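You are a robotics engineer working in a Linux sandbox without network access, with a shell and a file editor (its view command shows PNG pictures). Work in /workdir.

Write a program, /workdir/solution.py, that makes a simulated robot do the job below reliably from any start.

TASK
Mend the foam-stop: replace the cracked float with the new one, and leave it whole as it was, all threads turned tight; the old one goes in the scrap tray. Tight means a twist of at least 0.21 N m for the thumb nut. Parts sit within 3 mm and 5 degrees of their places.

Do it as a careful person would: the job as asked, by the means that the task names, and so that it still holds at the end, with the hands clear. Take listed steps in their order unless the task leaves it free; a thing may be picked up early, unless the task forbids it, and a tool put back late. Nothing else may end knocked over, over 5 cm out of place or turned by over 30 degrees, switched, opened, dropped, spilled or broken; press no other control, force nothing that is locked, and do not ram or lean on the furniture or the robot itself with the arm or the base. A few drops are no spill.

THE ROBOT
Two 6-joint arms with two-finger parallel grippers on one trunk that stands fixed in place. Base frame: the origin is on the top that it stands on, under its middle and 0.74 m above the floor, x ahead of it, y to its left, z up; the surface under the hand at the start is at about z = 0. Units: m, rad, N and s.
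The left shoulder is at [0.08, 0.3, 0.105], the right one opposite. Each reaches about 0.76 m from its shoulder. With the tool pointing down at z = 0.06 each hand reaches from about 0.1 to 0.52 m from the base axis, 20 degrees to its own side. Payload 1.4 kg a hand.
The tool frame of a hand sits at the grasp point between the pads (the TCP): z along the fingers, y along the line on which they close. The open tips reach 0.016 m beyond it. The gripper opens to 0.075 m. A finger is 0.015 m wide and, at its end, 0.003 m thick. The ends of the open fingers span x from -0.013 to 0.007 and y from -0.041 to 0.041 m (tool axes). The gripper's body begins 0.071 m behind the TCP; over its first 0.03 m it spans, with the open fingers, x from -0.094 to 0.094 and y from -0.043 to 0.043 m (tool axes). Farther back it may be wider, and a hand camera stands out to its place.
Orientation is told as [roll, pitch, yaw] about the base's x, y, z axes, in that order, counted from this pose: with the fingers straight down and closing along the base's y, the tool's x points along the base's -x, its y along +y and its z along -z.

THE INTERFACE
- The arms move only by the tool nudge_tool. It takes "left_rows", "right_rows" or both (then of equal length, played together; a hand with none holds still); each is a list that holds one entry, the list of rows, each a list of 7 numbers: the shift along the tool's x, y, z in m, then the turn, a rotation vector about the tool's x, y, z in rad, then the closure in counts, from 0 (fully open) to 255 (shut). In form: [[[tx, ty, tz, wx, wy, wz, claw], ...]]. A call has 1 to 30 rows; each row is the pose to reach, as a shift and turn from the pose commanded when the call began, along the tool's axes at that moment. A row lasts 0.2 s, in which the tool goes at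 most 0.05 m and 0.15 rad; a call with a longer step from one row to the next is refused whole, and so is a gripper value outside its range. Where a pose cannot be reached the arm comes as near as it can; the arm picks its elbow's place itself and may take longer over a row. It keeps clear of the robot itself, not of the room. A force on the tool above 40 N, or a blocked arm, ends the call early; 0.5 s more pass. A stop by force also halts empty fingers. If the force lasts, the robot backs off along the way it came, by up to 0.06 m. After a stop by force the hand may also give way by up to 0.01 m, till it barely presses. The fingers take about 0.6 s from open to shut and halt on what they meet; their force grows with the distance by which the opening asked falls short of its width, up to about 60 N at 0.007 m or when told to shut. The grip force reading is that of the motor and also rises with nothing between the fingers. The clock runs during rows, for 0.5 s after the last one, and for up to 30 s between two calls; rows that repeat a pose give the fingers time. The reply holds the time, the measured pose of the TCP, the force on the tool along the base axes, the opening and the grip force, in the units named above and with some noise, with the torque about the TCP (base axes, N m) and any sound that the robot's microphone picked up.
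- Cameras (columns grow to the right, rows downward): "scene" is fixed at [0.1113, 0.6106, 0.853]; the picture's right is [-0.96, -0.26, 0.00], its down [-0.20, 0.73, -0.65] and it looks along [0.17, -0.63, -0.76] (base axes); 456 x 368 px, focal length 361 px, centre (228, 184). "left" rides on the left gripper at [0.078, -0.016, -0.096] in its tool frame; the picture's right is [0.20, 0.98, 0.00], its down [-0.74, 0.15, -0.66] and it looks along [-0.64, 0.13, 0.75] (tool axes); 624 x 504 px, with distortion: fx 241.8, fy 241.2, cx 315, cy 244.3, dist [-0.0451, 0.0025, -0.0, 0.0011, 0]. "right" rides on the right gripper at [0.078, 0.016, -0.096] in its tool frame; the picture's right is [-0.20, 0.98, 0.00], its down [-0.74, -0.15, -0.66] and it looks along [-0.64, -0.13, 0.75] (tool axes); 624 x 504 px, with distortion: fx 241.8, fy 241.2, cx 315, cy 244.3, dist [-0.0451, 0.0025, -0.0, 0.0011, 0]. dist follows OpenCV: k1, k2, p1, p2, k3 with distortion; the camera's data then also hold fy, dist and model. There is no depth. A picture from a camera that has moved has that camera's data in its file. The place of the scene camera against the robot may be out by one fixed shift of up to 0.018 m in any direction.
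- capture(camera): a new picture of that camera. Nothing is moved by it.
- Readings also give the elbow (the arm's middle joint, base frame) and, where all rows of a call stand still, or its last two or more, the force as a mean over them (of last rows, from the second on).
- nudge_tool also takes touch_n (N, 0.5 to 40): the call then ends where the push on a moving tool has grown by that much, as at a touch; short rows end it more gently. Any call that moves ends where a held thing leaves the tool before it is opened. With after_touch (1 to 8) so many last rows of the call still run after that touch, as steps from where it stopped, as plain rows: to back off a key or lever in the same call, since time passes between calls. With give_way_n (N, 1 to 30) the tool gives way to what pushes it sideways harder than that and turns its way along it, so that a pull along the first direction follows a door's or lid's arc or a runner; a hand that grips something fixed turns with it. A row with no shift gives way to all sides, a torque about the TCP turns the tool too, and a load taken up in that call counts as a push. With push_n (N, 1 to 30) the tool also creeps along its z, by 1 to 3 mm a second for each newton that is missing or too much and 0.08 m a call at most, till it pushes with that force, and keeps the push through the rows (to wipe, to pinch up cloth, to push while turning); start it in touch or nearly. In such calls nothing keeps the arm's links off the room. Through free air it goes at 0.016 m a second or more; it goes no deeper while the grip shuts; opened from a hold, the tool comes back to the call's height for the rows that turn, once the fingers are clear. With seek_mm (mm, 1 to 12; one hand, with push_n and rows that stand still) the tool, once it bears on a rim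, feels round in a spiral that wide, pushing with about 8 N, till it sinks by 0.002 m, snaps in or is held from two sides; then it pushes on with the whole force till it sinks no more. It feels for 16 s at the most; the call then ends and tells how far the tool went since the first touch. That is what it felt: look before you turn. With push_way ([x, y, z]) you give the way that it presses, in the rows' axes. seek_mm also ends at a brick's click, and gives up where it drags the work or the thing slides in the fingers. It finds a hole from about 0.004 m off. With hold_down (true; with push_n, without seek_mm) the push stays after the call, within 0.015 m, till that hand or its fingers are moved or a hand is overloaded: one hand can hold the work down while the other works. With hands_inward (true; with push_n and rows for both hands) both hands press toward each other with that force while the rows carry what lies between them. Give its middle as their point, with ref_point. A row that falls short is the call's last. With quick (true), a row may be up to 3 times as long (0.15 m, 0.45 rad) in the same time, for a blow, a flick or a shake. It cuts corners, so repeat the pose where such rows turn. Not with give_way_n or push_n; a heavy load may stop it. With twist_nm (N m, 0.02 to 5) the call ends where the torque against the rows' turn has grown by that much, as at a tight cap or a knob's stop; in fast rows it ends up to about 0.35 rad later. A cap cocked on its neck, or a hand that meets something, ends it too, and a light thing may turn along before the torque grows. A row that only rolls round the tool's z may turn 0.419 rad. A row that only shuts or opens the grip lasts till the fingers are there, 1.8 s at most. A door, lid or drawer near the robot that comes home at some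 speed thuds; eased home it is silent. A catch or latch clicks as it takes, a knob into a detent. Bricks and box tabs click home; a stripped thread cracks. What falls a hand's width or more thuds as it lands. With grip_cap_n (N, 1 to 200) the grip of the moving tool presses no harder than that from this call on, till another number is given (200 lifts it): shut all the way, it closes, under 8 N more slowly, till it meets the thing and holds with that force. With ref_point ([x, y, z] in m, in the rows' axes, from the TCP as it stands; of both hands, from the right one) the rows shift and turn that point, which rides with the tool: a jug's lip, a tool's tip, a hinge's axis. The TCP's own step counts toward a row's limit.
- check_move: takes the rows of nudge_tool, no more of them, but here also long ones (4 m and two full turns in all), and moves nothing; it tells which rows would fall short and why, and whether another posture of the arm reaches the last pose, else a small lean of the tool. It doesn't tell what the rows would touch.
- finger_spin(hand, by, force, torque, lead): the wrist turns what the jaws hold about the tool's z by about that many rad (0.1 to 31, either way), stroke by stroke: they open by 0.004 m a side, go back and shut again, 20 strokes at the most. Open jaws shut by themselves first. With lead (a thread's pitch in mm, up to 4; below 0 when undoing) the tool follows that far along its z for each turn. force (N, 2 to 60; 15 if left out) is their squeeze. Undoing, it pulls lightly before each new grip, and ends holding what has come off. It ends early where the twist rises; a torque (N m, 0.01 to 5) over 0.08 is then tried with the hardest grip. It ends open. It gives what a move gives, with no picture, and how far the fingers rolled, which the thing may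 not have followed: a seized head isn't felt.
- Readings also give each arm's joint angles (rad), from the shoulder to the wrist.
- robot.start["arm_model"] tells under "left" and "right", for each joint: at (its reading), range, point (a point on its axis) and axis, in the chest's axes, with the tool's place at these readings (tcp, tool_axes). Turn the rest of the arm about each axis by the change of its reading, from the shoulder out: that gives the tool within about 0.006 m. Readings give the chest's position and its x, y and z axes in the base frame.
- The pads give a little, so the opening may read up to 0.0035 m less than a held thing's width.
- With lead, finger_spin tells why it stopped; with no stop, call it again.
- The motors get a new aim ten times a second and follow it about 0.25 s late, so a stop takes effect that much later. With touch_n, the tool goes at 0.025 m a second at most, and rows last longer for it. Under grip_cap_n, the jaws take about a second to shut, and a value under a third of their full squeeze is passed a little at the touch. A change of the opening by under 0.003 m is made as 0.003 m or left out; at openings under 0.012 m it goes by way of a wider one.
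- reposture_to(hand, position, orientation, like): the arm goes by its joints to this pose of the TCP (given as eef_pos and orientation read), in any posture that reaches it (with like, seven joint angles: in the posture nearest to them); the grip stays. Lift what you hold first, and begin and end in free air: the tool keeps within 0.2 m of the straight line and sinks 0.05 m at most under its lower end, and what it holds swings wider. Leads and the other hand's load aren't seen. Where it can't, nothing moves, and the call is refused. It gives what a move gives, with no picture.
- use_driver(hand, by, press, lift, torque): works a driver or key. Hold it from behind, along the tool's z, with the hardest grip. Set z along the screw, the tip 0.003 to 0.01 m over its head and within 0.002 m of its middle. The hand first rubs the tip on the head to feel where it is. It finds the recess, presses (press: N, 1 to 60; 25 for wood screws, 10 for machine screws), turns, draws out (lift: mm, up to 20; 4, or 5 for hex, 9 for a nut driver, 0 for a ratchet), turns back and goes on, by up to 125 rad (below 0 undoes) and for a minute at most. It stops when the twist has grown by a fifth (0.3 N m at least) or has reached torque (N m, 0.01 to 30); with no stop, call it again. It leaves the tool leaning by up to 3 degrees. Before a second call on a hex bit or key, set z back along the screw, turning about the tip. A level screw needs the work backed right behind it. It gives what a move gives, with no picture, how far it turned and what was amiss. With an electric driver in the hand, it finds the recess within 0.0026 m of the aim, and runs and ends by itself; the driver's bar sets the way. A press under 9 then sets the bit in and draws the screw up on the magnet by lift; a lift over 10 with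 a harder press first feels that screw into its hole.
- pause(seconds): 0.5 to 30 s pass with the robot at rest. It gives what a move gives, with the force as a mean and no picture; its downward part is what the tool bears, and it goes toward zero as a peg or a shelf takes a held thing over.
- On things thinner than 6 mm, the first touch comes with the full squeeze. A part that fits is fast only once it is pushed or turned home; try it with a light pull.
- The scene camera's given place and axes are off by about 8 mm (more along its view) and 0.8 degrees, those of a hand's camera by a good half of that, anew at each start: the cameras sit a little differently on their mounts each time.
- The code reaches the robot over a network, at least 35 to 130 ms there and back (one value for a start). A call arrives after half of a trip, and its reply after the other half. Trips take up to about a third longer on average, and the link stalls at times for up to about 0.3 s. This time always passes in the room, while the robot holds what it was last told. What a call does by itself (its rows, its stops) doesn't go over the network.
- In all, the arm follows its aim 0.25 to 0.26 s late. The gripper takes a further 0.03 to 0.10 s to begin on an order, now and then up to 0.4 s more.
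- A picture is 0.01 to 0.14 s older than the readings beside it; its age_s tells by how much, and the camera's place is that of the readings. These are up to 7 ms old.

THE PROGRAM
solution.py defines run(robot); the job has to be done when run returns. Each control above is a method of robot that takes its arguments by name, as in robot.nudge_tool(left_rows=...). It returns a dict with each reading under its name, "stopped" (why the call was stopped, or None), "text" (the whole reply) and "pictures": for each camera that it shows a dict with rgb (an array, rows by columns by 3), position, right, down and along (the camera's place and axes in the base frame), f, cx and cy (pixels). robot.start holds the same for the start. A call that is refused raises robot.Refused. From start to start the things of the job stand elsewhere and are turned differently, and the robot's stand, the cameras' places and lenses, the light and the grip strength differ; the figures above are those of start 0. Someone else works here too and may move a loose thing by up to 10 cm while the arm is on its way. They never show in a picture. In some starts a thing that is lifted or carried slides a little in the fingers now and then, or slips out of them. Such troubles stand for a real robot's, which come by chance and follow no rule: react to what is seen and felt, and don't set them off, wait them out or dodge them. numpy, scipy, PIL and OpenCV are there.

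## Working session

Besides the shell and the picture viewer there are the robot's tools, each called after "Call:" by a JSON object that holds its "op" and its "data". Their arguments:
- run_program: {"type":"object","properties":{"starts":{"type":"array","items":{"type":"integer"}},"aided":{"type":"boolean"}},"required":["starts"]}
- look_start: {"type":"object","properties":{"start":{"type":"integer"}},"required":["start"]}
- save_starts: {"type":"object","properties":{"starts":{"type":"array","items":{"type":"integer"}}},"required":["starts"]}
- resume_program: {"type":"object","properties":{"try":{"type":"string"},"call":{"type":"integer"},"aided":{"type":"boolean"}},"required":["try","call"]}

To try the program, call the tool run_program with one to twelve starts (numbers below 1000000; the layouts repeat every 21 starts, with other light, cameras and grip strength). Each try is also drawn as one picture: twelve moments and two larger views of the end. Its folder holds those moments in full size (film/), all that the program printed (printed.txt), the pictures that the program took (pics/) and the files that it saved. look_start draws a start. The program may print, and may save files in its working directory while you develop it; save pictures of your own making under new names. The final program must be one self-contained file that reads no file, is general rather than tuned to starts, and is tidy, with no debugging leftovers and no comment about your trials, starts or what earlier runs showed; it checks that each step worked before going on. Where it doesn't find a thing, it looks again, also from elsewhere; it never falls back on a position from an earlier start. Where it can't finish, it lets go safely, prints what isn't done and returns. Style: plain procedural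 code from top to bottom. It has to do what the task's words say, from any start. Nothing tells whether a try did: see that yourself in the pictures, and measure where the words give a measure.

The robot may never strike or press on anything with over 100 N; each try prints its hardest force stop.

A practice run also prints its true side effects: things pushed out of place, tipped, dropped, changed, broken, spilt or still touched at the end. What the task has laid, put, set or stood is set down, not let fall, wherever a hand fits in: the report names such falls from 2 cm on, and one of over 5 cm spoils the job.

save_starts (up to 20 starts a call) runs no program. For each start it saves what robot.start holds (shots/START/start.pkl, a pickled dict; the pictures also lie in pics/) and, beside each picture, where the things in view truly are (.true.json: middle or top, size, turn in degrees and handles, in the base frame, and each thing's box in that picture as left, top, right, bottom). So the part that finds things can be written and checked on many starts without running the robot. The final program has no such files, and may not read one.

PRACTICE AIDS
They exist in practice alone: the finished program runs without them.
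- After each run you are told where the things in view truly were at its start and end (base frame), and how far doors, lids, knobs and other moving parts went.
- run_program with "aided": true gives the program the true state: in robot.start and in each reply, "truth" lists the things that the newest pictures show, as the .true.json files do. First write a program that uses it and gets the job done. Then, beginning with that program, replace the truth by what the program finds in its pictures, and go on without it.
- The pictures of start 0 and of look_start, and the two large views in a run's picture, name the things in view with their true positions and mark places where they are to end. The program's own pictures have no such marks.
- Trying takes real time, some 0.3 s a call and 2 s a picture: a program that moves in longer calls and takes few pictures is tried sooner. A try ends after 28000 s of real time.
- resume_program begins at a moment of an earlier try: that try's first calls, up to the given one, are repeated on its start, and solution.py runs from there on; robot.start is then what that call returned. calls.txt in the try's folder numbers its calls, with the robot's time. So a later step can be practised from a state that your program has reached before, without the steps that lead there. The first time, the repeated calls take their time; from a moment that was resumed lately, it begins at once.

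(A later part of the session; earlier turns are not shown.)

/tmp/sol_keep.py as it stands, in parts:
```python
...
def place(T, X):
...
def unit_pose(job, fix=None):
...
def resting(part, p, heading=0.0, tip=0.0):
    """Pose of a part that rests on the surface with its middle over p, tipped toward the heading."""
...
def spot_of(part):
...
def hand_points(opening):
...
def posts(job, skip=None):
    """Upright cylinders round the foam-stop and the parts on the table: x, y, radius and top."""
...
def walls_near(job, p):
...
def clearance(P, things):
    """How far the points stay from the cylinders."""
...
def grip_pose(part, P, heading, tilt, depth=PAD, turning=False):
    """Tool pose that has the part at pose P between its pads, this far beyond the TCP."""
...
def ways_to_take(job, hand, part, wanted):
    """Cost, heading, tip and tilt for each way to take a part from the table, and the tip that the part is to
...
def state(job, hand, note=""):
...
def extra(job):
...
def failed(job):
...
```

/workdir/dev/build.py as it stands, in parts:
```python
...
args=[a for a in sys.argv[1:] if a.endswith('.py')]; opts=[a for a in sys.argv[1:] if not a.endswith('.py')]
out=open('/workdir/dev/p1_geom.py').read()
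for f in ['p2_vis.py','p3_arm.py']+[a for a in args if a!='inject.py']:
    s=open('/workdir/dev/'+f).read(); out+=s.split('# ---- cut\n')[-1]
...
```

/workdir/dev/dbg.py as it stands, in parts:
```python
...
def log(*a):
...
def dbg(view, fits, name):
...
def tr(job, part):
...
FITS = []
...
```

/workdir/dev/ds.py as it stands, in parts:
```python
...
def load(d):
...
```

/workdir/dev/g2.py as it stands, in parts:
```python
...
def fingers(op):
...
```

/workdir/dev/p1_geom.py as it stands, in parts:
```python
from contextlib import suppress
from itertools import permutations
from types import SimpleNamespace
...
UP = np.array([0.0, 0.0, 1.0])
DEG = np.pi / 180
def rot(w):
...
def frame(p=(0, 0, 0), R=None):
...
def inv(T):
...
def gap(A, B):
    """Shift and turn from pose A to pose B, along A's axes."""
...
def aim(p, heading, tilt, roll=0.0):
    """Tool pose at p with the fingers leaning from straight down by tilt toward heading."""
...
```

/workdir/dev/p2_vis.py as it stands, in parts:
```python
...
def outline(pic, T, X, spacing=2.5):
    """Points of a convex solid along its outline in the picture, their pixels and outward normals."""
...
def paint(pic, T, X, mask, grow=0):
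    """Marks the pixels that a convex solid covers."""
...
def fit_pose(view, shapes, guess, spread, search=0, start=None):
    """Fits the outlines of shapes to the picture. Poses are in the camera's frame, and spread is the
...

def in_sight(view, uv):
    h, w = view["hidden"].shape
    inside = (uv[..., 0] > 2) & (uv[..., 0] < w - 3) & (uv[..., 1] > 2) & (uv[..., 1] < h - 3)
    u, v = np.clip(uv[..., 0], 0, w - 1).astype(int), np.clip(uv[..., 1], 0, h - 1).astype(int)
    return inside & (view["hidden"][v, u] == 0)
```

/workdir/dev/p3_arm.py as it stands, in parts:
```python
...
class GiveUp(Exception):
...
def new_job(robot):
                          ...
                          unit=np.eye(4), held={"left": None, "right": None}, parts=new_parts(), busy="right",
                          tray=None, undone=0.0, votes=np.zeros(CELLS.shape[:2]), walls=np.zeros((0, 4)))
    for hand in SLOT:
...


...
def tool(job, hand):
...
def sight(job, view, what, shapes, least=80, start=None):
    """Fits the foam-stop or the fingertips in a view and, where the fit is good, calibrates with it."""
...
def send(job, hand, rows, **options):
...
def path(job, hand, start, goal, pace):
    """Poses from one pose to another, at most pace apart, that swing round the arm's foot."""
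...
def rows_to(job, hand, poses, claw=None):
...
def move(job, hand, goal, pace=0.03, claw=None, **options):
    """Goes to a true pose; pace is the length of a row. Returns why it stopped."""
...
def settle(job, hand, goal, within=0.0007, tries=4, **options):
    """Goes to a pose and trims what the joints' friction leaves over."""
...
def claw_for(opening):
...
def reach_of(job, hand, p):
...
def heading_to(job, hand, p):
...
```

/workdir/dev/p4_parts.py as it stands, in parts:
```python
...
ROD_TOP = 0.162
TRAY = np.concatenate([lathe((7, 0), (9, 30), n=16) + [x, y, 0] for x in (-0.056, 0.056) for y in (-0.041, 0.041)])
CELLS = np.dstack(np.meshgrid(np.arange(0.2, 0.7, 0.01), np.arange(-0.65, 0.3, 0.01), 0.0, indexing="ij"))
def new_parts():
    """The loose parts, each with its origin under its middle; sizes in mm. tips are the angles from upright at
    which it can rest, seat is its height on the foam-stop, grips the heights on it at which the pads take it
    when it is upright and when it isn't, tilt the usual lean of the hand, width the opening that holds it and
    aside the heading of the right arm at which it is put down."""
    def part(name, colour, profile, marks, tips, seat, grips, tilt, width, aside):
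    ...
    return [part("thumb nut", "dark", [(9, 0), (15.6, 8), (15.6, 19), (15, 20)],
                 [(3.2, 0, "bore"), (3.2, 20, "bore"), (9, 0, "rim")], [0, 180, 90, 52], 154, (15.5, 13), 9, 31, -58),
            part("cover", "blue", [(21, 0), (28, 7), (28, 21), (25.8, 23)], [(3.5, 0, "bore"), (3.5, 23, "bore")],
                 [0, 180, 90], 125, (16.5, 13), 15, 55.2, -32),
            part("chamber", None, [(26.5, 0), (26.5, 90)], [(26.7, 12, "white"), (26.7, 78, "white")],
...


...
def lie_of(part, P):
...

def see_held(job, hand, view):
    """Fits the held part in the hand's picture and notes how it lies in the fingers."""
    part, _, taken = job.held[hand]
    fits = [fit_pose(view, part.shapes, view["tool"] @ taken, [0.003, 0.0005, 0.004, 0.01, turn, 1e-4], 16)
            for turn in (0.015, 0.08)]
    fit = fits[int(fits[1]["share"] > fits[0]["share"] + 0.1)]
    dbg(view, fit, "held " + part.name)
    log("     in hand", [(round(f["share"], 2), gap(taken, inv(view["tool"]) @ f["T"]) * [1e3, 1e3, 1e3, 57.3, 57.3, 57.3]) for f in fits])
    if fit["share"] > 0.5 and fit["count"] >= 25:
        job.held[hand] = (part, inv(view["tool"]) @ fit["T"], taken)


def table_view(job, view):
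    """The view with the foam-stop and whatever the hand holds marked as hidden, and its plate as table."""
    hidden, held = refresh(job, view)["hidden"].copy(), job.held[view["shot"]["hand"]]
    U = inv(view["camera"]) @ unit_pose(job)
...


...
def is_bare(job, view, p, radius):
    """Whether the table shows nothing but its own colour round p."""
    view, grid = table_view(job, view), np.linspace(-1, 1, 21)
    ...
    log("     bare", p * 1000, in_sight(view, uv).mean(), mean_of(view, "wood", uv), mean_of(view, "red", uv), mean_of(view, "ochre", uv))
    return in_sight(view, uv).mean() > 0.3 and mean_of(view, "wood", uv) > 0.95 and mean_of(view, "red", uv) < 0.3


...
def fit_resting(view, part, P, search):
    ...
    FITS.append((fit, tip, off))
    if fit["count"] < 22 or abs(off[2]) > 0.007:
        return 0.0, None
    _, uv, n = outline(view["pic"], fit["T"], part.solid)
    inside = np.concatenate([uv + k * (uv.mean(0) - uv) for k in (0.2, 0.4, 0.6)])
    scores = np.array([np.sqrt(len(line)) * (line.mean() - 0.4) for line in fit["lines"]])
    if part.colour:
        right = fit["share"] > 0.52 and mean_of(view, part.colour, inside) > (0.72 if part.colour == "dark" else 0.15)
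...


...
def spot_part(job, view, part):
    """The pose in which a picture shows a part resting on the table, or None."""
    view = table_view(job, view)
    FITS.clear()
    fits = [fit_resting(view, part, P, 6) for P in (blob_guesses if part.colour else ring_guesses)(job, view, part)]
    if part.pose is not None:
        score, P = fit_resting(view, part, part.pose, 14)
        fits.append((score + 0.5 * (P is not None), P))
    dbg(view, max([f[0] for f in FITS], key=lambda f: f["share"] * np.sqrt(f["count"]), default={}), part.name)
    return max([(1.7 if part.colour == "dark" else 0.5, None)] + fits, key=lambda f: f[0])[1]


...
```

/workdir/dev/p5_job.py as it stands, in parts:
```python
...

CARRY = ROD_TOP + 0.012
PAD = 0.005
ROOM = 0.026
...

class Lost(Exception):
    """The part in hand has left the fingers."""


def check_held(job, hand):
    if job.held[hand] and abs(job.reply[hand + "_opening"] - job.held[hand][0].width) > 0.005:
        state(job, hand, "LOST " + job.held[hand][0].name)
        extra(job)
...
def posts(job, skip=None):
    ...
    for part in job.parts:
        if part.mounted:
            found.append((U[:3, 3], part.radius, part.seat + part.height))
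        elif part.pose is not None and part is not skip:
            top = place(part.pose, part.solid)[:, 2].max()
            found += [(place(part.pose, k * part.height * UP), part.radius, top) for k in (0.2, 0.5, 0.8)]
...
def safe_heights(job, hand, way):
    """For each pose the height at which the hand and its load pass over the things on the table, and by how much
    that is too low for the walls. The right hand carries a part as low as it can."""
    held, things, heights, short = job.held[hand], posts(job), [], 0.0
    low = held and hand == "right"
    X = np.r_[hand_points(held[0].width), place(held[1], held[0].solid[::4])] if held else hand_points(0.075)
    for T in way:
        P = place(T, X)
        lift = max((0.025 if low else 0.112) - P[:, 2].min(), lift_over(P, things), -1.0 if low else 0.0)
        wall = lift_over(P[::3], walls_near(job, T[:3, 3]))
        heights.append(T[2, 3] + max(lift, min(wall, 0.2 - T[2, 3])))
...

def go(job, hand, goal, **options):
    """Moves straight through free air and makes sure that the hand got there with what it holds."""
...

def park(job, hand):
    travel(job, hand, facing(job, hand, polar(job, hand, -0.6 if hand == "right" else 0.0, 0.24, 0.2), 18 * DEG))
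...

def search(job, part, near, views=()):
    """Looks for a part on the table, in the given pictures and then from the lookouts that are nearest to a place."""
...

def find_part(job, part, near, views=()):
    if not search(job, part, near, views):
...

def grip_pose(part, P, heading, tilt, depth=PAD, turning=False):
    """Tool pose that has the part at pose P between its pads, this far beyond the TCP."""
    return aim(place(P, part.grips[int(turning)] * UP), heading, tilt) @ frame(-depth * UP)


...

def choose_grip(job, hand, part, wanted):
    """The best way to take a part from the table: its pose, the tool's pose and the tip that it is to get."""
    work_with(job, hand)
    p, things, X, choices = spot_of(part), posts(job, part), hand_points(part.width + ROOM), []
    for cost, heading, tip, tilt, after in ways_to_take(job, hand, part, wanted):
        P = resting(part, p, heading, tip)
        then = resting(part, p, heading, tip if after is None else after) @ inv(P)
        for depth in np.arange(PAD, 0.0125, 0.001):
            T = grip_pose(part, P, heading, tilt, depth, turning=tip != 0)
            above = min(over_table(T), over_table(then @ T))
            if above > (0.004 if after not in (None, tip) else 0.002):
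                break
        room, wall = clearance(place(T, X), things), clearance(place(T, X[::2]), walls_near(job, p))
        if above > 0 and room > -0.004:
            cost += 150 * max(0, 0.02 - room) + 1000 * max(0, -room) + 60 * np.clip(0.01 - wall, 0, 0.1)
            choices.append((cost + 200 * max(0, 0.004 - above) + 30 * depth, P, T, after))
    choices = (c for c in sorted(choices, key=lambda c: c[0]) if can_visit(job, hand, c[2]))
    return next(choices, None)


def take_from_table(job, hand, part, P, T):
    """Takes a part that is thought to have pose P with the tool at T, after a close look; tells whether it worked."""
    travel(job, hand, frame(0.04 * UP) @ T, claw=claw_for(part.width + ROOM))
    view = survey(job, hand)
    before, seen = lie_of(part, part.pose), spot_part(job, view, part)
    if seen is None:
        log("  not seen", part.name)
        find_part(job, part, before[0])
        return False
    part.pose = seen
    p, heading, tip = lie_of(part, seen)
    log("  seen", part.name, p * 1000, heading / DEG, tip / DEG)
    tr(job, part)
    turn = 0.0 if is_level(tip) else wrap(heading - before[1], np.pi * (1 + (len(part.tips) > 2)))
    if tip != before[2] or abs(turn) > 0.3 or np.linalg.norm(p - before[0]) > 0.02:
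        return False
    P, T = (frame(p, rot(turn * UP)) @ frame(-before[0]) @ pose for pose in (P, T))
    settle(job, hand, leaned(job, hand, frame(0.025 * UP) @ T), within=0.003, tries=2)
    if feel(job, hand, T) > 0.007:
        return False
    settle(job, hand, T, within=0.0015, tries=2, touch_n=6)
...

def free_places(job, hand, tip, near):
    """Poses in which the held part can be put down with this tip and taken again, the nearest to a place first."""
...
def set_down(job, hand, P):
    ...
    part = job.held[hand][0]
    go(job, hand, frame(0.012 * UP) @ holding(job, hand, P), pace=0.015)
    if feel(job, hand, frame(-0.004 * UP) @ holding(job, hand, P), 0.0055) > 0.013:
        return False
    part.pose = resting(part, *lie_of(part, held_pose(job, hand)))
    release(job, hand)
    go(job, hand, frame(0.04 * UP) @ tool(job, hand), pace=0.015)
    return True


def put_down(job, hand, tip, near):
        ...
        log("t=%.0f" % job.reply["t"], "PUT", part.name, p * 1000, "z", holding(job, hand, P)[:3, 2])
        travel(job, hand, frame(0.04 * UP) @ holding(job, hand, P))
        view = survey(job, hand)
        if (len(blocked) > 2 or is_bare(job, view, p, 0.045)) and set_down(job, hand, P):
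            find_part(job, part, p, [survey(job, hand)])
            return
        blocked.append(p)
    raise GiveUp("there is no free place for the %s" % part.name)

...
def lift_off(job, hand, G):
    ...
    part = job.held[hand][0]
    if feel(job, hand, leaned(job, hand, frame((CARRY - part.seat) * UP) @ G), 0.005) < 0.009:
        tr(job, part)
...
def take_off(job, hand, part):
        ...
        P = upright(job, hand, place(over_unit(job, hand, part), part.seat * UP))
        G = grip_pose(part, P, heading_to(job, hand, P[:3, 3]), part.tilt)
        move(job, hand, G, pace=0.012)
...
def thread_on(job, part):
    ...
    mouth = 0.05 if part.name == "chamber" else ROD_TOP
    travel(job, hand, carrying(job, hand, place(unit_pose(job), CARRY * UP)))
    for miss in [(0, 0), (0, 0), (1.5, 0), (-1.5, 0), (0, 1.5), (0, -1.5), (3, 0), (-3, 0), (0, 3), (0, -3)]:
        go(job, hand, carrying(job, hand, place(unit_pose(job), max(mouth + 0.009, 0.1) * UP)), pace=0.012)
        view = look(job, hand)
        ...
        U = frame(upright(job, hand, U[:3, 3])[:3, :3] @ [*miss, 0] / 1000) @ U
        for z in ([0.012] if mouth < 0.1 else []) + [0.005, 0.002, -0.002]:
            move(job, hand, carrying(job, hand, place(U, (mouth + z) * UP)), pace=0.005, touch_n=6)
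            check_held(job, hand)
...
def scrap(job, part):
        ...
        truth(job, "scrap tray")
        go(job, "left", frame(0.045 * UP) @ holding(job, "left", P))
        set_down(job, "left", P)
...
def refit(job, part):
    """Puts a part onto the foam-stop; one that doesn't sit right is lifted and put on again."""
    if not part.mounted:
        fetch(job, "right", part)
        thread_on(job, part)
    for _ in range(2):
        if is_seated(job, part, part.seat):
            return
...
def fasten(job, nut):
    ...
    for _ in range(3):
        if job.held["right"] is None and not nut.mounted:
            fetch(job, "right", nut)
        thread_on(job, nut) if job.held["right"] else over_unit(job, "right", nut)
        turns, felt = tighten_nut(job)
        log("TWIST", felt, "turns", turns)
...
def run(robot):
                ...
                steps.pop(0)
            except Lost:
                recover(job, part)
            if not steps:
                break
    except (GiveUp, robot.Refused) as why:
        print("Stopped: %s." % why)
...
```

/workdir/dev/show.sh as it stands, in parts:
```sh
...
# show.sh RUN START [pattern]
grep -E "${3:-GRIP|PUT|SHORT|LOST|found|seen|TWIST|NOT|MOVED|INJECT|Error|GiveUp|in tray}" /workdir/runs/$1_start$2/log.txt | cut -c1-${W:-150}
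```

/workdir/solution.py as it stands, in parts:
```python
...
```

```bash
cd /workdir/dev; cp /tmp/sol_keep.py ../solution.py; grep -n -B6 "found new float" ../runs/022_start7/log.txt | head -12 | cut -c1-150; sed -n '/t=326 GRIP/,/t=396 GRIP/p' ../runs/022_start6/log.txt | grep -v -E "TRUE|check" | cut -c1-170; echo; sed -n '/t=410 GRIP/,/t=438 GRIP/p' ../runs/022_start3/log.txt | grep -v "check" | cut -c1-230; cat mont.py
```

```text
32-  fit 29 new float []
33-  fit 30 new float []
34-  fit 31 new float []
35-  fit 32 new float []
36-  fit 33 new float []
37-  fit 34 new float [(0.73, 27)]
38:  found new float [437.83 180.79   0.  ] [160.19  90.  ]
--
145-  fit 55 new float [(0.0, 0)]
146-  fit 56 new float [(0.0, 0)]
147-  fit 57 new float [(0.0, 0)]
148-  fit 58 new float [(0.39, 12)]
t=326 GRIP right chamber cost 3.7 z [ 0.6   0.35 -0.72] at [ 341.44 -425.2    30.1 ] after -0.0
  fit 46 chamber [(0.62, 47)]
  seen chamber [ 357.79 -414.83    0.  ] 29.49146970082232 90.0
t=335 feel 30.1 right [ 341.1  -424.08   30.68] tilt 44.1 y_z 0.0 open 0.075 grip 0.1 F [0.7, -0.5, 1.0] M [0.0, -0.01, 0.01] None
t=338 shut on chamber right [ 342.64 -423.68   29.96] tilt 44.0 y_z 0.0 open 0.0526 grip 25.4 F [-0.1, -0.5, 0.5] M [0.0, 0.02, -0.03] None
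t=338 PUT chamber [ 335.51 -405.62    0.  ] z [-0.26 -0.67 -0.69]
     bare [ 335.51 -405.62    0.  ] 0.009584664536741214 1.0 0.0 0.05433466
t=343 PUT chamber [ 263.62 -417.4     0.  ] z [-0.36 -0.62 -0.69]
     bare [ 263.62 -417.4     0.  ] 0.025559105431309903 1.0 0.0 0.07114493
t=348 PUT chamber [ 391.52 -427.12    0.  ] z [ 0.26  0.67 -0.69]
     bare [ 391.52 -427.12    0.  ] 0.03514376996805112 1.0 0.0 0.23935542
t=378 PUT chamber [ 332.9 -457.4    0. ] z [ 0.36  0.62 -0.69]
t=385 feel 58.5 right [ 331.42 -459.32   64.66] tilt 46.7 y_z 0.2 open 0.0526 grip 25.2 F [-1.2, -0.7, 3.3] M [0.0, 0.09, 0.02] None
t=386 feel 58.5 right [ 332.59 -458.41   64.07] tilt 47.1 y_z -0.4 open 0.0526 grip 25.2 F [0.9, -2.6, 4.0] M [-0.06, 0.15, 0.06] None
t=389 SHORT of [ 332.71 -459.21  104.31] right [ 331.77 -459.38   88.56] tilt 46.5 y_z -0.8 open 0.0695 grip 0.1 F [0.1, 0.4, 0.8] M [0.0, -0.01, -0.02] None
     TEXT []
  fit 47 chamber [(0.38, 13)]
  fit 48 chamber [(0.87, 59)]
  found chamber [ 336.47 -459.08    0.  ] [0. 0.]
t=396 GRIP right chamber cost 0.1 z [ 0.37 -0.21 -0.91] at [ 334.64 -458.03   79.53] after None

t=410 GRIP left thumb nut cost 9.6 z [-0.2  -0.37 -0.91] at [ 166.59 -224.88   20.13] after 1.5707963267948966
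  fit 64 thumb nut [(0.66, 73)]
  seen thumb nut [ 165.65 -228.91    0.  ] -121.66677066615101 90.0
     TRUE thumb nut [0.168, -0.225, 0.016] yaw 151.0 tilt 90
t=423 feel 20.1 left [ 165.2  -229.55   29.9 ] tilt 24.6 y_z -0.1 open 0.0571 grip 0.0 F [-0.8, 2.2, -1.2] M [0.02, 0.01, -0.02] None
t=424 feel 20.1 left [ 165.79 -229.36   30.38] tilt 24.7 y_z -0.1 open 0.0571 grip 0.1 F [0.1, -0.8, -0.6] M [0.0, 0.0, 0.03] None
t=432 TRAVEL SHORT of [300.  299.7 200. ] left [348.59  87.   189.21] tilt 20.5 y_z -0.7 open 0.0571 grip 0.0 F [1.9, -1.4, 1.1] M [-0.02, 0.05, -0.01] None
     TEXT []
t=438 GRIP left thumb nut cost 14.8 z [-0.34 -0.55 -0.77] at [ 165.76 -228.73   19.43] after 1.5707963267948966
import sys,glob
from PIL import Image,ImageDraw
# usage: mont.py out cols scale files...
out,cols,sc=sys.argv[1],int(sys.argv[2]),float(sys.argv[3]); fs=sys.argv[4:]
ims=[Image.open(f).convert('RGB') for f in fs]
w=int(max(i.size[0] for i in ims)*sc); h=int(max(i.size[1] for i in ims)*sc)
W=Image.new('RGB',(w*cols,h*((len(ims)+cols-1)//cols)))
for k,(f,im) in enumerate(zip(fs,ims)):
    im=im.resize((int(im.size[0]*sc),int(im.size[1]*sc)),Image.LANCZOS); ImageDraw.Draw(im).text((3,3),f.split('/')[-1],fill=(0,255,0)); W.paste(im,((k%cols)*w,(k//cols)*h))
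W.save(out)
```

```bash
cd /workdir/runs; python3 ../dev/mont.py /tmp/v.png 2 0.5 022_start7/d034_new_float.jpg 022_start7/d029_new_float.jpg 022_start6/d040_chamber.jpg $(ls 022_start6/d0*thumb_nut.jpg | head -1)
```

```text
(no output)
```

View /tmp/v.png

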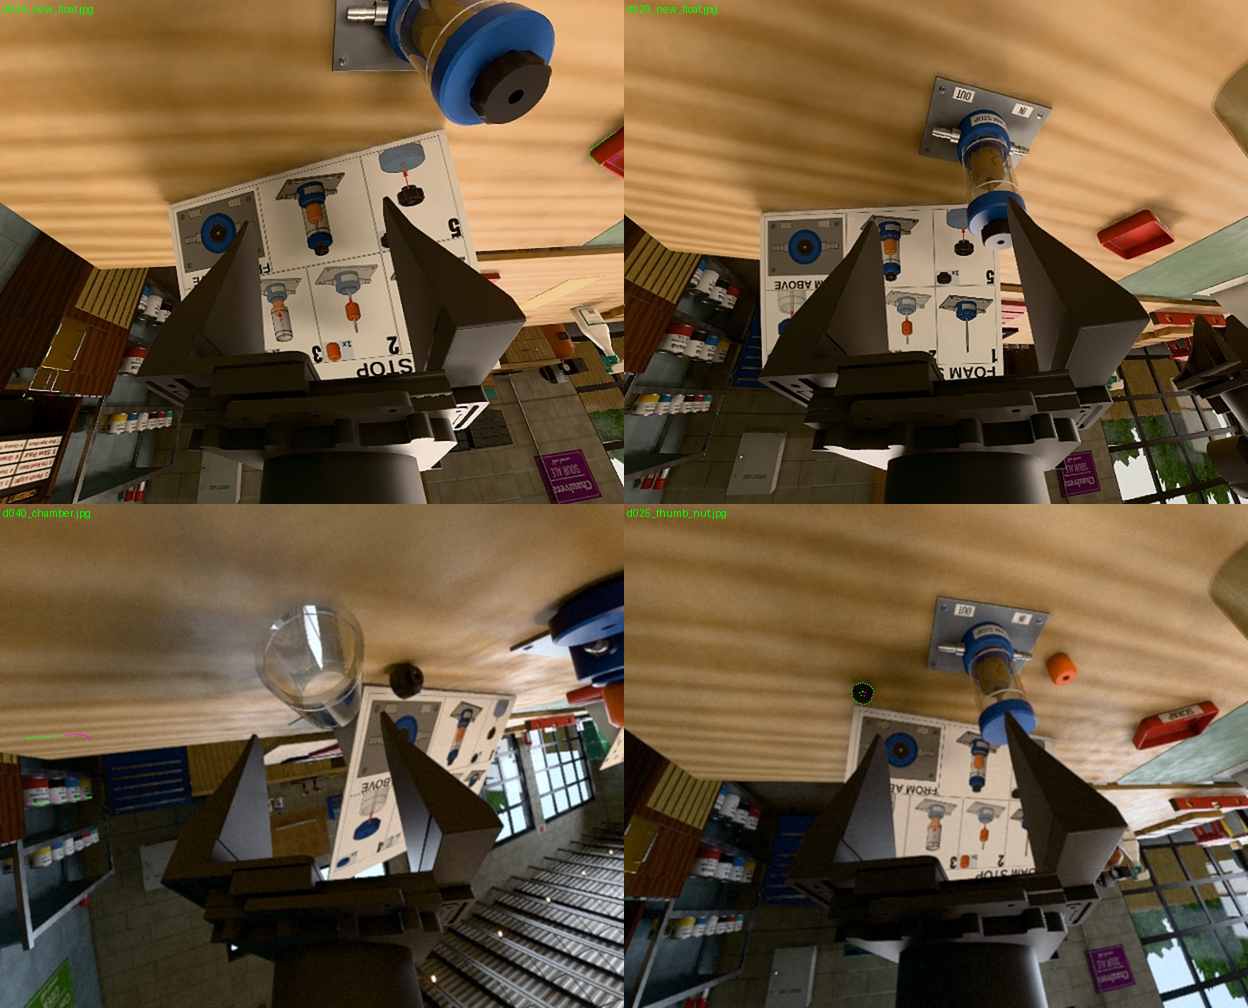

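```bash
cd /workdir/dev; cat > c1.py <<'E'
import sys,pickle
exec(open('/workdir/solution.py').read().split('# practice only')[0])
job=SimpleNamespace(**pickle.load(open(sys.argv[1],'rb')))
part=[p for p in job.parts if p.name==sys.argv[2]][0]
hand='right'
p, things, X = spot_of(part), posts(job, part), hand_points(part.width + ROOM)
print(p, unit_pose(job)[:3,3]); print(things*1000)
w=job.walls
for y in np.unique(np.round(w[:,1],2))[::2]:
    m=np.abs(w[:,1]-y)<0.002; print('%.2f: x %.2f..%.2f'%(y,w[m,0].min(),w[m,0].max()),end=' | ')
print()
out=[]
for cost, heading, tip, tilt, after in ways_to_take(job, hand, part, True):
    P = resting(part, p, heading, tip); T=grip_pose(part,P,heading,tilt)
    room, wall = clearance(place(T, X), things), clearance(place(T, X[::2]), walls_near(job, p))
    if after is None: print('%.1f h %.0f tilt %.0f after %s room %.0f wall %.0f'%(cost,heading/DEG,tilt/DEG,after,room*1000,wall*1000))
E
python3 c1.py ../runs/022_start2/refit_cover.pkl cover
```

```text
[ 0.32 -0.25  0.  ] [ 0.3  -0.15  0.  ]
[[ 296.54 -153.1    32.     50.  ]
 [ 296.54 -153.1    16.    162.  ]
 [ 296.05 -208.09   12.     32.  ]
 [ 296.18 -193.09   12.     32.  ]
 [ 296.89 -113.1    12.     32.  ]
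 [ 297.02  -98.1    12.     32.  ]
 [ 185.28 -496.45   15.6    20.  ]
 [ 185.28 -496.45   15.6    20.  ]
 [ 185.28 -496.45   15.6    20.  ]
 [ 296.54 -153.1    26.5   132.  ]
 [ 296.54 -153.1    16.5    90.  ]]
-0.43: x 0.61..0.69 | -0.39: x 0.48..0.69 | -0.35: x 0.47..0.69 | -0.31: x 0.46..0.69 | -0.27: x 0.46..0.69 | -0.23: x 0.45..0.69 | -0.19: x 0.45..0.69 | -0.15: x 0.45..0.69 | -0.11: x 0.44..0.69 | -0.07: x 0.44..0.69 | -0.03: x 0.44..0.69 | 0.01: x 0.44..0.69 | 0.05: x 0.46..0.69 | 0.09: x 0.48..0.69 | 0.13: x 0.53..0.69 | 0.17: x 0.56..0.69 | 0.21: x 0.54..0.69 | 0.25: x 0.48..0.69 | 0.29: x 0.48..0.69 | 
2.1 h -108 tilt 15 after None room -21 wall 55
1.8 h -93 tilt 15 after None room -22 wall 56
1.6 h -78 tilt 15 after None room -22 wall 63
1.3 h -63 tilt 15 after None room -21 wall 66
1.0 h -48 tilt 15 after None room -21 wall 61
0.8 h -33 tilt 15 after None room -4 wall 52
0.5 h -18 tilt 15 after None room -11 wall 52
0.3 h -3 tilt 15 after None room -4 wall 58
0.0 h 12 tilt 15 after None room -5 wall 61
0.3 h 27 tilt 15 after None room -8 wall 53
0.5 h 42 tilt 15 after None room -10 wall 52
0.8 h 57 tilt 15 after None room -3 wall 56
1.0 h 72 tilt 15 after None room -16 wall 68
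1.3 h 87 tilt 15 after None room -7 wall 64
1.6 h 102 tilt 15 after None room -4 wall 57
1.8 h 117 tilt 15 after None room -6 wall 53
2.1 h 132 tilt 15 after None room -16 wall 46
```

```bash
cd /workdir/dev; grep -h "bare" ../runs/02[12]_*/log.txt | awk '{gsub(/[][]/," "); printf "%.2f ", $5}' ; echo; grep -h -E "shut on|roll" ../runs/02[12]_*/log.txt | grep "shut on" | sed -E 's/.*F \[([^]]*)\] M \[([^]]*)\].*/\1, \2/' | python3 -c "
import sys,numpy as np
a=np.array([[float(x) for x in l.split(',')] for l in sys.stdin]); print(np.percentile(np.linalg.norm(a[:,:3],axis=1),[50,90,100]), np.percentile(np.linalg.norm(a[:,3:],axis=1),[50,90,100]))"
grep -h -E "LOST|SHORT" ../runs/02[012]_*/log.txt | sed -E 's/.*(LOST|SHORT).*F (\[[^]]*\]) M (\[[^]]*\]).*/\1 \2 \3/' | head -40
```

```text
0.70 0.63 0.50 0.69 0.61 0.50 0.66 0.52 0.68 0.65 0.52 0.67 0.61 0.50 0.69 0.60 0.46 0.73 0.53 1.00 0.88 1.00 0.57 0.51 0.74 0.72 0.71 0.73 0.73 0.72 0.72 0.73 0.71 0.51 0.01 0.03 0.04 1.00 1.00 0.67 0.58 
[0.85438033 1.69564335 6.97208721] [0.03390363 0.06089914 0.22449944]
LOST [1.0, -1.5, 0.9] [-0.04, 0.03, 0.01]
SHORT [2.0, -9.2, 24.7] [2.03, 2.72, 0.9]
SHORT [-1.0, -5.3, 8.3] [0.85, 0.89, 0.44]
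SHORT [0.3, -7.7, 27.5] [2.13, 3.31, 0.88]
SHORT [1.1, -0.7, 0.9] [0.0, 0.01, -0.02]
LOST [-0.1, -0.3, -0.4] [0.03, -0.04, -0.02]
LOST [-0.3, -0.2, -0.4] [0.0, -0.01, -0.02]
LOST [0.5, 0.1, -0.3] [0.02, -0.04, 0.0]
SHORT [-0.6, -4.2, 11.7] [1.05, 0.22, 0.18]
LOST [0.5, 0.6, -0.7] [0.0, -0.05, 0.01]
LOST [-0.7, -0.2, -0.1] [0.02, 0.0, 0.04]
SHORT [1.9, -1.4, 1.1] [-0.02, 0.05, -0.01]
LOST [-0.5, -0.8, 0.3] [-0.02, -0.05, 0.02]
LOST [0.2, -0.5, 0.3] [0.01, -0.02, -0.03]
LOST [0.3, 0.0, 0.7] [0.01, -0.01, 0.0]
SHORT [2.0, -3.3, -1.1] [-0.22, -0.18, -0.02]
SHORT [3.9, -5.4, 0.9] [-0.51, -0.27, -0.01]
LOST [-1.6, 0.0, -1.6] [-0.04, -0.04, 0.02]
SHORT [0.1, 0.4, 0.8] [0.0, -0.01, -0.02]
SHORT [-0.3, 0.0, -0.6] [0.0, -0.02, 0.01]
LOST [0.2, -0.5, -0.8] [-0.01, -0.01, 0.0]
LOST [-1.0, -0.1, -0.9] [0.01, -0.03, -0.01]
```

```bash
cd /workdir/dev; python3 - <<'E'
import re
def sub(s, a, b, n=1):
    assert s.count(a) == n, (a, s.count(a))
    return s.replace(a, b)
s = open('p5_job.py').read()
s = sub(s, "CARRY = ROD_TOP + 0.012\n", "SLIDE = 0.02\n")
s = sub(s, '''class Lost(Exception):
    """The part in hand has left the fingers."""
''', '''class Lost(Exception):
    """The part in hand has left the fingers."""


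class Blocked(GiveUp):
    """A hand didn't get to where it was sent."""
''')
s = sub(s, '''    that is too low for the walls. The right hand carries a part as low as it can."""
    held, things, heights, short = job.held[hand], posts(job), [], 0.0
    low = held and hand == "right"
    X = np.r_[hand_points(held[0].width), place(held[1], held[0].solid[::4])] if held else hand_points(0.075)
    for T in way:
        P = place(T, X)
        lift = max((0.025 if low else 0.112) - P[:, 2].min(), lift_over(P, things), -1.0 if low else 0.0)
''', '''    that is too low for the walls. The right hand carries a part low, but leaves it room to slide in the fingers."""
    held, things, heights, short = job.held[hand], posts(job), [], 0.0
    low = held and hand == "right"
    X = hand_points(held[0].width if held else 0.075)
    for T in way:
        P = np.r_[place(T, X), place(T @ held[1], held[0].solid[::4]) - SLIDE * UP] if held else place(T, X)
        lift = max((0.02 if low else 0.112) - P[:, 2].min(), lift_over(P, things), -1.0 if low else 0.0)
''')
a = s.index('def go(job'); b = s.index('def park(')
s = s[:a] + '''def follow(job, hand, plan, claw=None):
    """Goes along the poses that plan() gives and makes sure that the hand got to the last with what it holds.
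    Where it has run into something, it backs off the way it came."""
    for _ in range(3):
        poses = plan()
        for first in range(0, len(poses), 28):
            send(job, hand, rows_to(job, hand, poses[first:first + 28], claw))
            last = poses[:first + 28][-1]
            if not arrived(job, hand, last) or np.linalg.norm(gap(tool(job, hand), last)[3:]) > 0.025:
                break
        if arrived(job, hand, poses[-1]):
            return
        state(job, hand, "SHORT of %s" % (poses[-1][:3, 3] * 1000))
        extra(job)
        if np.linalg.norm(job.reply[hand + "_force"]) > 6 or np.linalg.norm(job.reply[hand + "_moment"]) > 0.2:
            here = np.argmin([np.linalg.norm(T[:3, 3] - tool(job, hand)[:3, 3]) for T in poses])
            move(job, hand, leaned(job, hand, frame(0.015 * UP) @ poses[max(0, here - 2)]))
            break
    raise Blocked("the %s hand can't get to where it has to go" % hand)


def go(job, hand, goal, pace=0.03):
    """Goes straight through free air to the goal."""
    follow(job, hand, lambda: path(job, hand, tool(job, hand), leaned(job, hand, goal), pace))


def travel(job, hand, goal, claw=None):
    """Goes over the things on the table to the goal."""
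    work_with(job, hand)
    follow(job, hand, lambda: route(job, hand, goal), claw)


''' + s[b:]
a = s.index('def search(job'); b = s.index('def find_part(')
s = s[:a] + '''def lookouts_for(job, p):
    """The places from which the hands see a place on the table best, the better first."""
    return [(hand, np.clip(heading_to(job, hand, p) / DEG, -100, 100), np.clip(reach_of(job, hand, p) - 0.06, 0.17, 0.33))
            for hand in sorted(OTHER, key=lambda hand: reach_of(job, hand, p) + 0.15 * (hand != job.busy))]


def search(job, part, near, views=()):
    """Looks for a part on the table, in the given pictures and then from the lookouts that are nearest to a place.
    What is seen from afar has to be seen a second time."""
    def distance(lookout):
        hand, heading, reach = lookout
        return np.linalg.norm(polar(job, hand, heading * DEG, reach + 0.06) - near) + 0.15 * (hand != job.busy)
    lookouts = sorted([(hand, *where) for hand in LOOKOUTS for where in LOOKOUTS[hand]], key=distance)
    queue, seen = list(views) + lookouts_for(job, near)[:1] + lookouts, []
    while queue:
        try:
            view = queue.pop(0) if isinstance(queue[0], dict) else lookout(job, *queue.pop(0))
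        except Blocked:
            continue
        P = spot_part(job, view, part)
        if P is None:
            continue
        p = lie_of(part, P)[0]
        log("  sighted", part.name, p * 1000, np.array(lie_of(part, P)[1:]) / DEG, "%.2f" % np.linalg.norm(view["camera"][:3, 3] - p))
        tr(job, part)
        if np.linalg.norm(view["camera"][:3, 3] - p) < 0.26 or any(np.linalg.norm(p - o) < 0.02 for o in seen):
            part.pose = P
            return True
        seen.append(p)
        queue[:0] = lookouts_for(job, p)[:len(seen) < 6]
    return False


''' + s[b:]
s = sub(s, '''def grip_pose(part, P, heading, tilt, depth=PAD, turning=False):
    """Tool pose that has the part at pose P between its pads, this far beyond the TCP."""
    return aim(place(P, part.grips[int(turning)] * UP), heading, tilt) @ frame(-depth * UP)
''', '''def grip_pose(P, height, heading, tilt, depth=PAD):
    """Tool pose that has the point at this height on a part between its pads, this far beyond the TCP."""
    return aim(place(P, height * UP), heading, tilt) @ frame(-depth * UP)
''')
a = s.index('def choose_grip(job'); b = s.index('def free_places(')
s = s[:a] + '''def choose_grip(job, hand, part, wanted):
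    """The best way to take a part from the table: its pose, the tool's pose and the tip that it is to get.
    Grips that have failed before come last."""
    work_with(job, hand)
    p, things, X, choices = spot_of(part), posts(job, part), hand_points(part.width + ROOM), []
    for cost, heading, tip, tilt, after in ways_to_take(job, hand, part, wanted):
        P = resting(part, p, heading, tip)
        then = resting(part, p, heading, tip if after is None else after) @ inv(P)
        for depth, height in product(np.arange(PAD, 0.0125, 0.001), part.grips[1:] if tip else part.grips[:1]):
            T = grip_pose(P, height, heading, tilt, depth)
            above = min(over_table(T), over_table(then @ T))
            if above > (0.004 if after not in (None, tip) else 0.002):
                break
        body, room = clearance(place(T, PALM), things), clearance(place(T, X), things)
        if above > 0 and body > 0.003 and room > -0.004:
            cost += 150 * max(0, 0.02 - room) + 1000 * max(0, -room) + 200 * max(0, 0.004 - above) + 30 * depth
            cost += 60 * np.clip(0.01 - clearance(place(T, X[::2]), walls_near(job, p)), 0, 0.1)
            cost += 4 * sum(np.linalg.norm(gap(T, other) * [20, 20, 20, 1, 1, 1]) < 0.5 for other in job.failed)
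            choices.append((cost, P, T, after))
    choices = (c for c in sorted(choices, key=lambda c: c[0]) if can_visit(job, hand, c[2]))
    return next(choices, None)


def take_from_table(job, hand, part, P, T):
    """Takes a part that is thought to have pose P with the tool at T, after a close look; tells whether it worked."""
    before, claw = lie_of(part, part.pose), claw_for(part.width + ROOM)
    travel(job, hand, frame(0.04 * UP) @ T, claw)
    find_part(job, part, before[0], [survey(job, hand)])
    p, heading, tip = lie_of(part, part.pose)
    turn = 0.0 if is_level(tip) else wrap(heading - before[1], np.pi * (1 + (len(part.tips) > 2)))
    if tip != before[2] or abs(turn) > 0.3 or np.linalg.norm(p - before[0]) > 0.015:
        return False
    P, T = (frame(p, rot(turn * UP)) @ frame(-before[0]) @ pose for pose in (P, T))
    if tool(job, hand)[2, 3] > T[2, 3] + 0.06:
        travel(job, hand, frame(0.04 * UP) @ T, claw)
    settle(job, hand, leaned(job, hand, frame(0.025 * UP) @ T), within=0.003, tries=2)
    if feel(job, hand, T) > 0.007:
        return False
    settle(job, hand, T, within=0.0015, tries=2, touch_n=6)
    return grasp(job, hand, part, P)


def fetch(job, hand, part):
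    """Gets a part from the table into this hand. One that has fallen over is stood up first, and one that this
    hand can't take is brought over by the other."""
    for _ in range(12):
        for taker in (hand, OTHER[hand]):
            choice = choose_grip(job, taker, part, taker == hand)
            if choice:
                break
        else:
            raise GiveUp("the %s is where no hand can take it" % part.name)
        _, P, T, after = choice
        log("t=%.0f" % job.reply["t"], "GRIP", taker, part.name, "cost %.1f" % choice[0], "z", T[:3, 2], "at", T[:3, 3] * 1000, "after", after)
        job.failed.append(T)
        if take_from_table(job, taker, part, P, T):
            job.failed.pop()
            if after is None:
                return
            put_down(job, taker, after, polar(job, hand, part.aside, 0.25) if taker == hand else BETWEEN_HANDS)
    raise GiveUp("the %s couldn't be picked up" % part.name)


''' + s[b:]
s = sub(s, '''    go(job, hand, frame(0.012 * UP) @ holding(job, hand, P), pace=0.015)
    if feel(job, hand, frame(-0.004 * UP) @ holding(job, hand, P), 0.0055) > 0.013:
''', '''    go(job, hand, frame(0.03 * UP) @ holding(job, hand, P), pace=0.015)
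    if feel(job, hand, frame(-0.004 * UP) @ holding(job, hand, P), 0.0055) > SLIDE + 0.006:
''')
s = sub(s, '''        travel(job, hand, frame(0.04 * UP) @ holding(job, hand, P))
        view = survey(job, hand)
        if (len(blocked) > 2 or is_bare(job, view, p, 0.045)) and set_down(job, hand, P):
            find_part(job, part, p, [survey(job, hand)])
            return
        blocked.append(p)
''', '''        with suppress(Blocked):
            travel(job, hand, frame(0.04 * UP) @ holding(job, hand, P))
            if len(blocked) > 2 or is_bare(job, survey(job, hand), p, 0.045):
                set_down(job, hand, P)
        if not job.held[hand]:
            return find_part(job, part, p, [survey(job, hand)])
        blocked.append(p)
''')
s = sub(s, '''> SLIDE + 0.006:
        return False
''', '''> SLIDE + 0.006:
        return
''')
s = sub(s, '''    go(job, hand, frame(0.04 * UP) @ tool(job, hand), pace=0.015)
    return True
''', '''    go(job, hand, frame(0.04 * UP) @ tool(job, hand), pace=0.015)
''')
s = sub(s, "frame((CARRY - part.seat) * UP)", "frame((ROD_TOP + 0.012 - part.seat) * UP)")
s = sub(s, "G = grip_pose(part, P, heading_to(job, hand, P[:3, 3]), part.tilt)", "G = grip_pose(P, part.grips[0], heading_to(job, hand, P[:3, 3]), part.tilt)")
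s = sub(s, "place(unit_pose(job), CARRY * UP)))", "place(unit_pose(job), (ROD_TOP + SLIDE + 0.01) * UP)))")
s = sub(s, "max(mouth + 0.009, 0.1) * UP", "max(mouth + SLIDE + 0.006, 0.1) * UP")
s = sub(s, '''        for z in ([0.012] if mouth < 0.1 else []) + [0.005, 0.002, -0.002]:
''', '''        for z in (0.01, 0.005, 0.002, -0.002):
''')
s = sub(s, '''    if part.mounted:
        undo_nut(job, part) if part.name == "thumb nut" else take_off(job, "right", part)
        put_down(job, "right", 0.0, polar(job, "right", part.aside, 0.235))
''', '''    if part.mounted and part.name == "thumb nut":
        undo_nut(job, part)
    elif part.mounted:
        take_off(job, "right", part)
    if job.held["right"]:
        put_down(job, "right", 0.0, polar(job, "right", part.aside, 0.235))
''')
s = sub(s, '''    if not part.mounted:
        fetch(job, "right", part)
        thread_on(job, part)
    for _ in range(2):
''', '''    if part.pose is not None:
        fetch(job, "right", part)
    if not part.mounted:
        thread_on(job, part)
    for _ in range(2):
''')
s = sub(s, '''        if job.held["right"] is None and not nut.mounted:
            fetch(job, "right", nut)
        thread_on(job, nut) if job.held["right"] else over_unit(job, "right", nut)
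''', '''        if nut.pose is not None:
            fetch(job, "right", nut)
        if nut.mounted:
            over_unit(job, "right", nut)
        else:
            thread_on(job, nut)
''')
s = sub(s, '''            except Lost:
                recover(job, part)
''', '''            except Lost:
                recover(job, part)
            except Blocked as why:
                print("Trying again: %s." % why)
''')
s = sub(s, '''        go(job, "left", frame(0.045 * UP) @ holding(job, "left", P))''', '''        go(job, "left", frame(0.055 * UP) @ holding(job, "left", P))''')
open('p5_job.py', 'w').write(s)

s = open('p4_parts.py').read()
s = sub(s, '''seat is its height on the foam-stop, grips the heights on it at which the pads take it
    when it is upright and when it isn't, tilt the usual lean of the hand, width the opening that holds it and
    aside the heading of the right arm at which it is put down."""''', '''seat is its height on the foam-stop, grips the heights on it at which the pads take it
    (the first when it is upright), tilt the usual lean of the hand, width the opening that holds it and
    aside the heading of the right arm at which it is put down."""''')
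s = sub(s, "(15.5, 13), 9", "(15.5, 13, 11, 9), 9")
s = sub(s, "(16.5, 13), 15", "(16.5, 13, 10, 8), 15")
a = s.index('def see_held(job'); b = s.index('def table_view(')
s = s[:a] + '''def see_held(job, hand, view):
    """Fits the held part in the hand's picture and notes how it lies in the fingers; it may have slid or turned."""
    part, _, taken = job.held[hand]
    fits = [(fit_pose(view, part.shapes, view["tool"] @ taken @ frame(-slid * UP),
                      [0.003, 0.0005, 0.004, 0.01, turn, 1e-4], 16), 0.1 * (turn > 0.05) + 0.1 * (slid > 0))
            for slid in (0, 0.007, 0.014, 0.021) for turn in (0.015, 0.08)]
    most = max(fit["count"] for fit, _ in fits) + 1
    fit = max(fits, key=lambda f: (f[0]["share"] + f[0]["count"] / most) / 2 - f[1])[0]
    dbg(view, fit, "held " + part.name)
    log("     in hand", gap(taken, inv(view["tool"]) @ fit["T"]) * [1e3, 1e3, 1e3, 57.3, 57.3, 57.3], [(int(100 * f["share"]), f["count"], int(1e3 * gap(taken, inv(view["tool"]) @ f["T"])[2])) for f, _ in fits])
    if fit["share"] > 0.5 and fit["count"] >= 25:
        job.held[hand] = (part, inv(view["tool"]) @ fit["T"], taken)


''' + s[b:]
s = sub(s, '''    """Whether the table shows nothing but its own colour round p."""''', '''    """Whether the table shows nothing but its own colour round p, as far as it is in sight."""''')
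s = sub(s, 'return in_sight(view, uv).mean() > 0.3 and mean_of(view, "wood", uv) > 0.95 and mean_of(view, "red", uv) < 0.3', 'return in_sight(view, uv).mean() < 0.2 or mean_of(view, "wood", uv) > 0.95 and mean_of(view, "red", uv) < 0.3')
s = sub(s, '''    if fit["count"] < 22 or abs(off[2]) > 0.007:
        return 0.0, None
    _, uv, n = outline(view["pic"], fit["T"], part.solid)
''', '''    _, uv, n = outline(view["pic"], fit["T"], part.solid)
    if fit["count"] < 22 or abs(off[2]) > 0.007 or in_picture(view, uv).mean() < 0.8:
        return 0.0, None
''')
s = sub(s, '''    view = table_view(job, view)
    FITS.clear()
''', '''    view = table_view(job, view)
    if part.colour == "red" and job.tray is not None:
        paint(view["pic"], inv(view["camera"]) @ job.tray, TRAY, view["hidden"], 6)
    FITS.clear()
''')
open('p4_parts.py', 'w').write(s)

s = open('p2_vis.py').read()
s = sub(s, '''def in_sight(view, uv):
    h, w = view["hidden"].shape
    inside = (uv[..., 0] > 2) & (uv[..., 0] < w - 3) & (uv[..., 1] > 2) & (uv[..., 1] < h - 3)
    u, v = np.clip(uv[..., 0], 0, w - 1).astype(int), np.clip(uv[..., 1], 0, h - 1).astype(int)
    return inside & (view["hidden"][v, u] == 0)
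''', '''def in_picture(view, uv):
    h, w = view["hidden"].shape
    return (uv[..., 0] > 2) & (uv[..., 0] < w - 3) & (uv[..., 1] > 2) & (uv[..., 1] < h - 3)


def in_sight(view, uv):
    h, w = view["hidden"].shape
    u, v = np.clip(uv[..., 0], 0, w - 1).astype(int), np.clip(uv[..., 1], 0, h - 1).astype(int)
    return in_picture(view, uv) & (view["hidden"][v, u] == 0)
''')
open('p2_vis.py', 'w').write(s)
s = open('p1_geom.py').read()
s = sub(s, "import permutations", "import permutations, product")
open('p1_geom.py', 'w').write(s)
s = open('p3_arm.py').read()
s = sub(s, "tray=None, undone=0.0, votes=np.zeros(CELLS.shape[:2]), walls=np.zeros((0, 4)))", "tray=None, undone=0.0, failed=[], votes=np.zeros(CELLS.shape[:2]), walls=np.zeros((0, 4)))")
open('p3_arm.py', 'w').write(s)
E
grep -n "CARRY\|go(job.*claw\|go(job.*touch" p5_job.py; sed -i 's/found|seen|/sighted|/' show.sh; python3 build.py p4_parts.py p5_job.py
```

```text
(no output)
```

```bash
cd /workdir/dev; ls ../runs/023_start6/pics; cat ../runs/023_start6/pics/*right.json | head -c 600; echo; ls ../runs/022_start1/pics | head -5; ls ../runs/022_start1 | grep held
```

```text
203_right.json
203_right.png
204_scene.json
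204_scene.png
205_left.json
205_left.png
{"position": [0.1968, -0.2093, 0.3069], "right": [-0.3482, 0.9367, 0.0364], "down": [0.4177, 0.1202, 0.9006], "along": [0.8392, 0.3289, -0.4331], "f": 241.8, "cx": 315.0, "cy": 244.3, "fy": 241.2, "dist": [-0.0451, 0.0025, -0.0, 0.0011, 0], "model": "radial", "age_s": 0.036}
000_left.json
000_left.png
000_right.json
000_right.png
000_scene.json
d039_held_new_float.jpg
d049_held_cover.jpg
d054_held_thumb_nut.jpg
```

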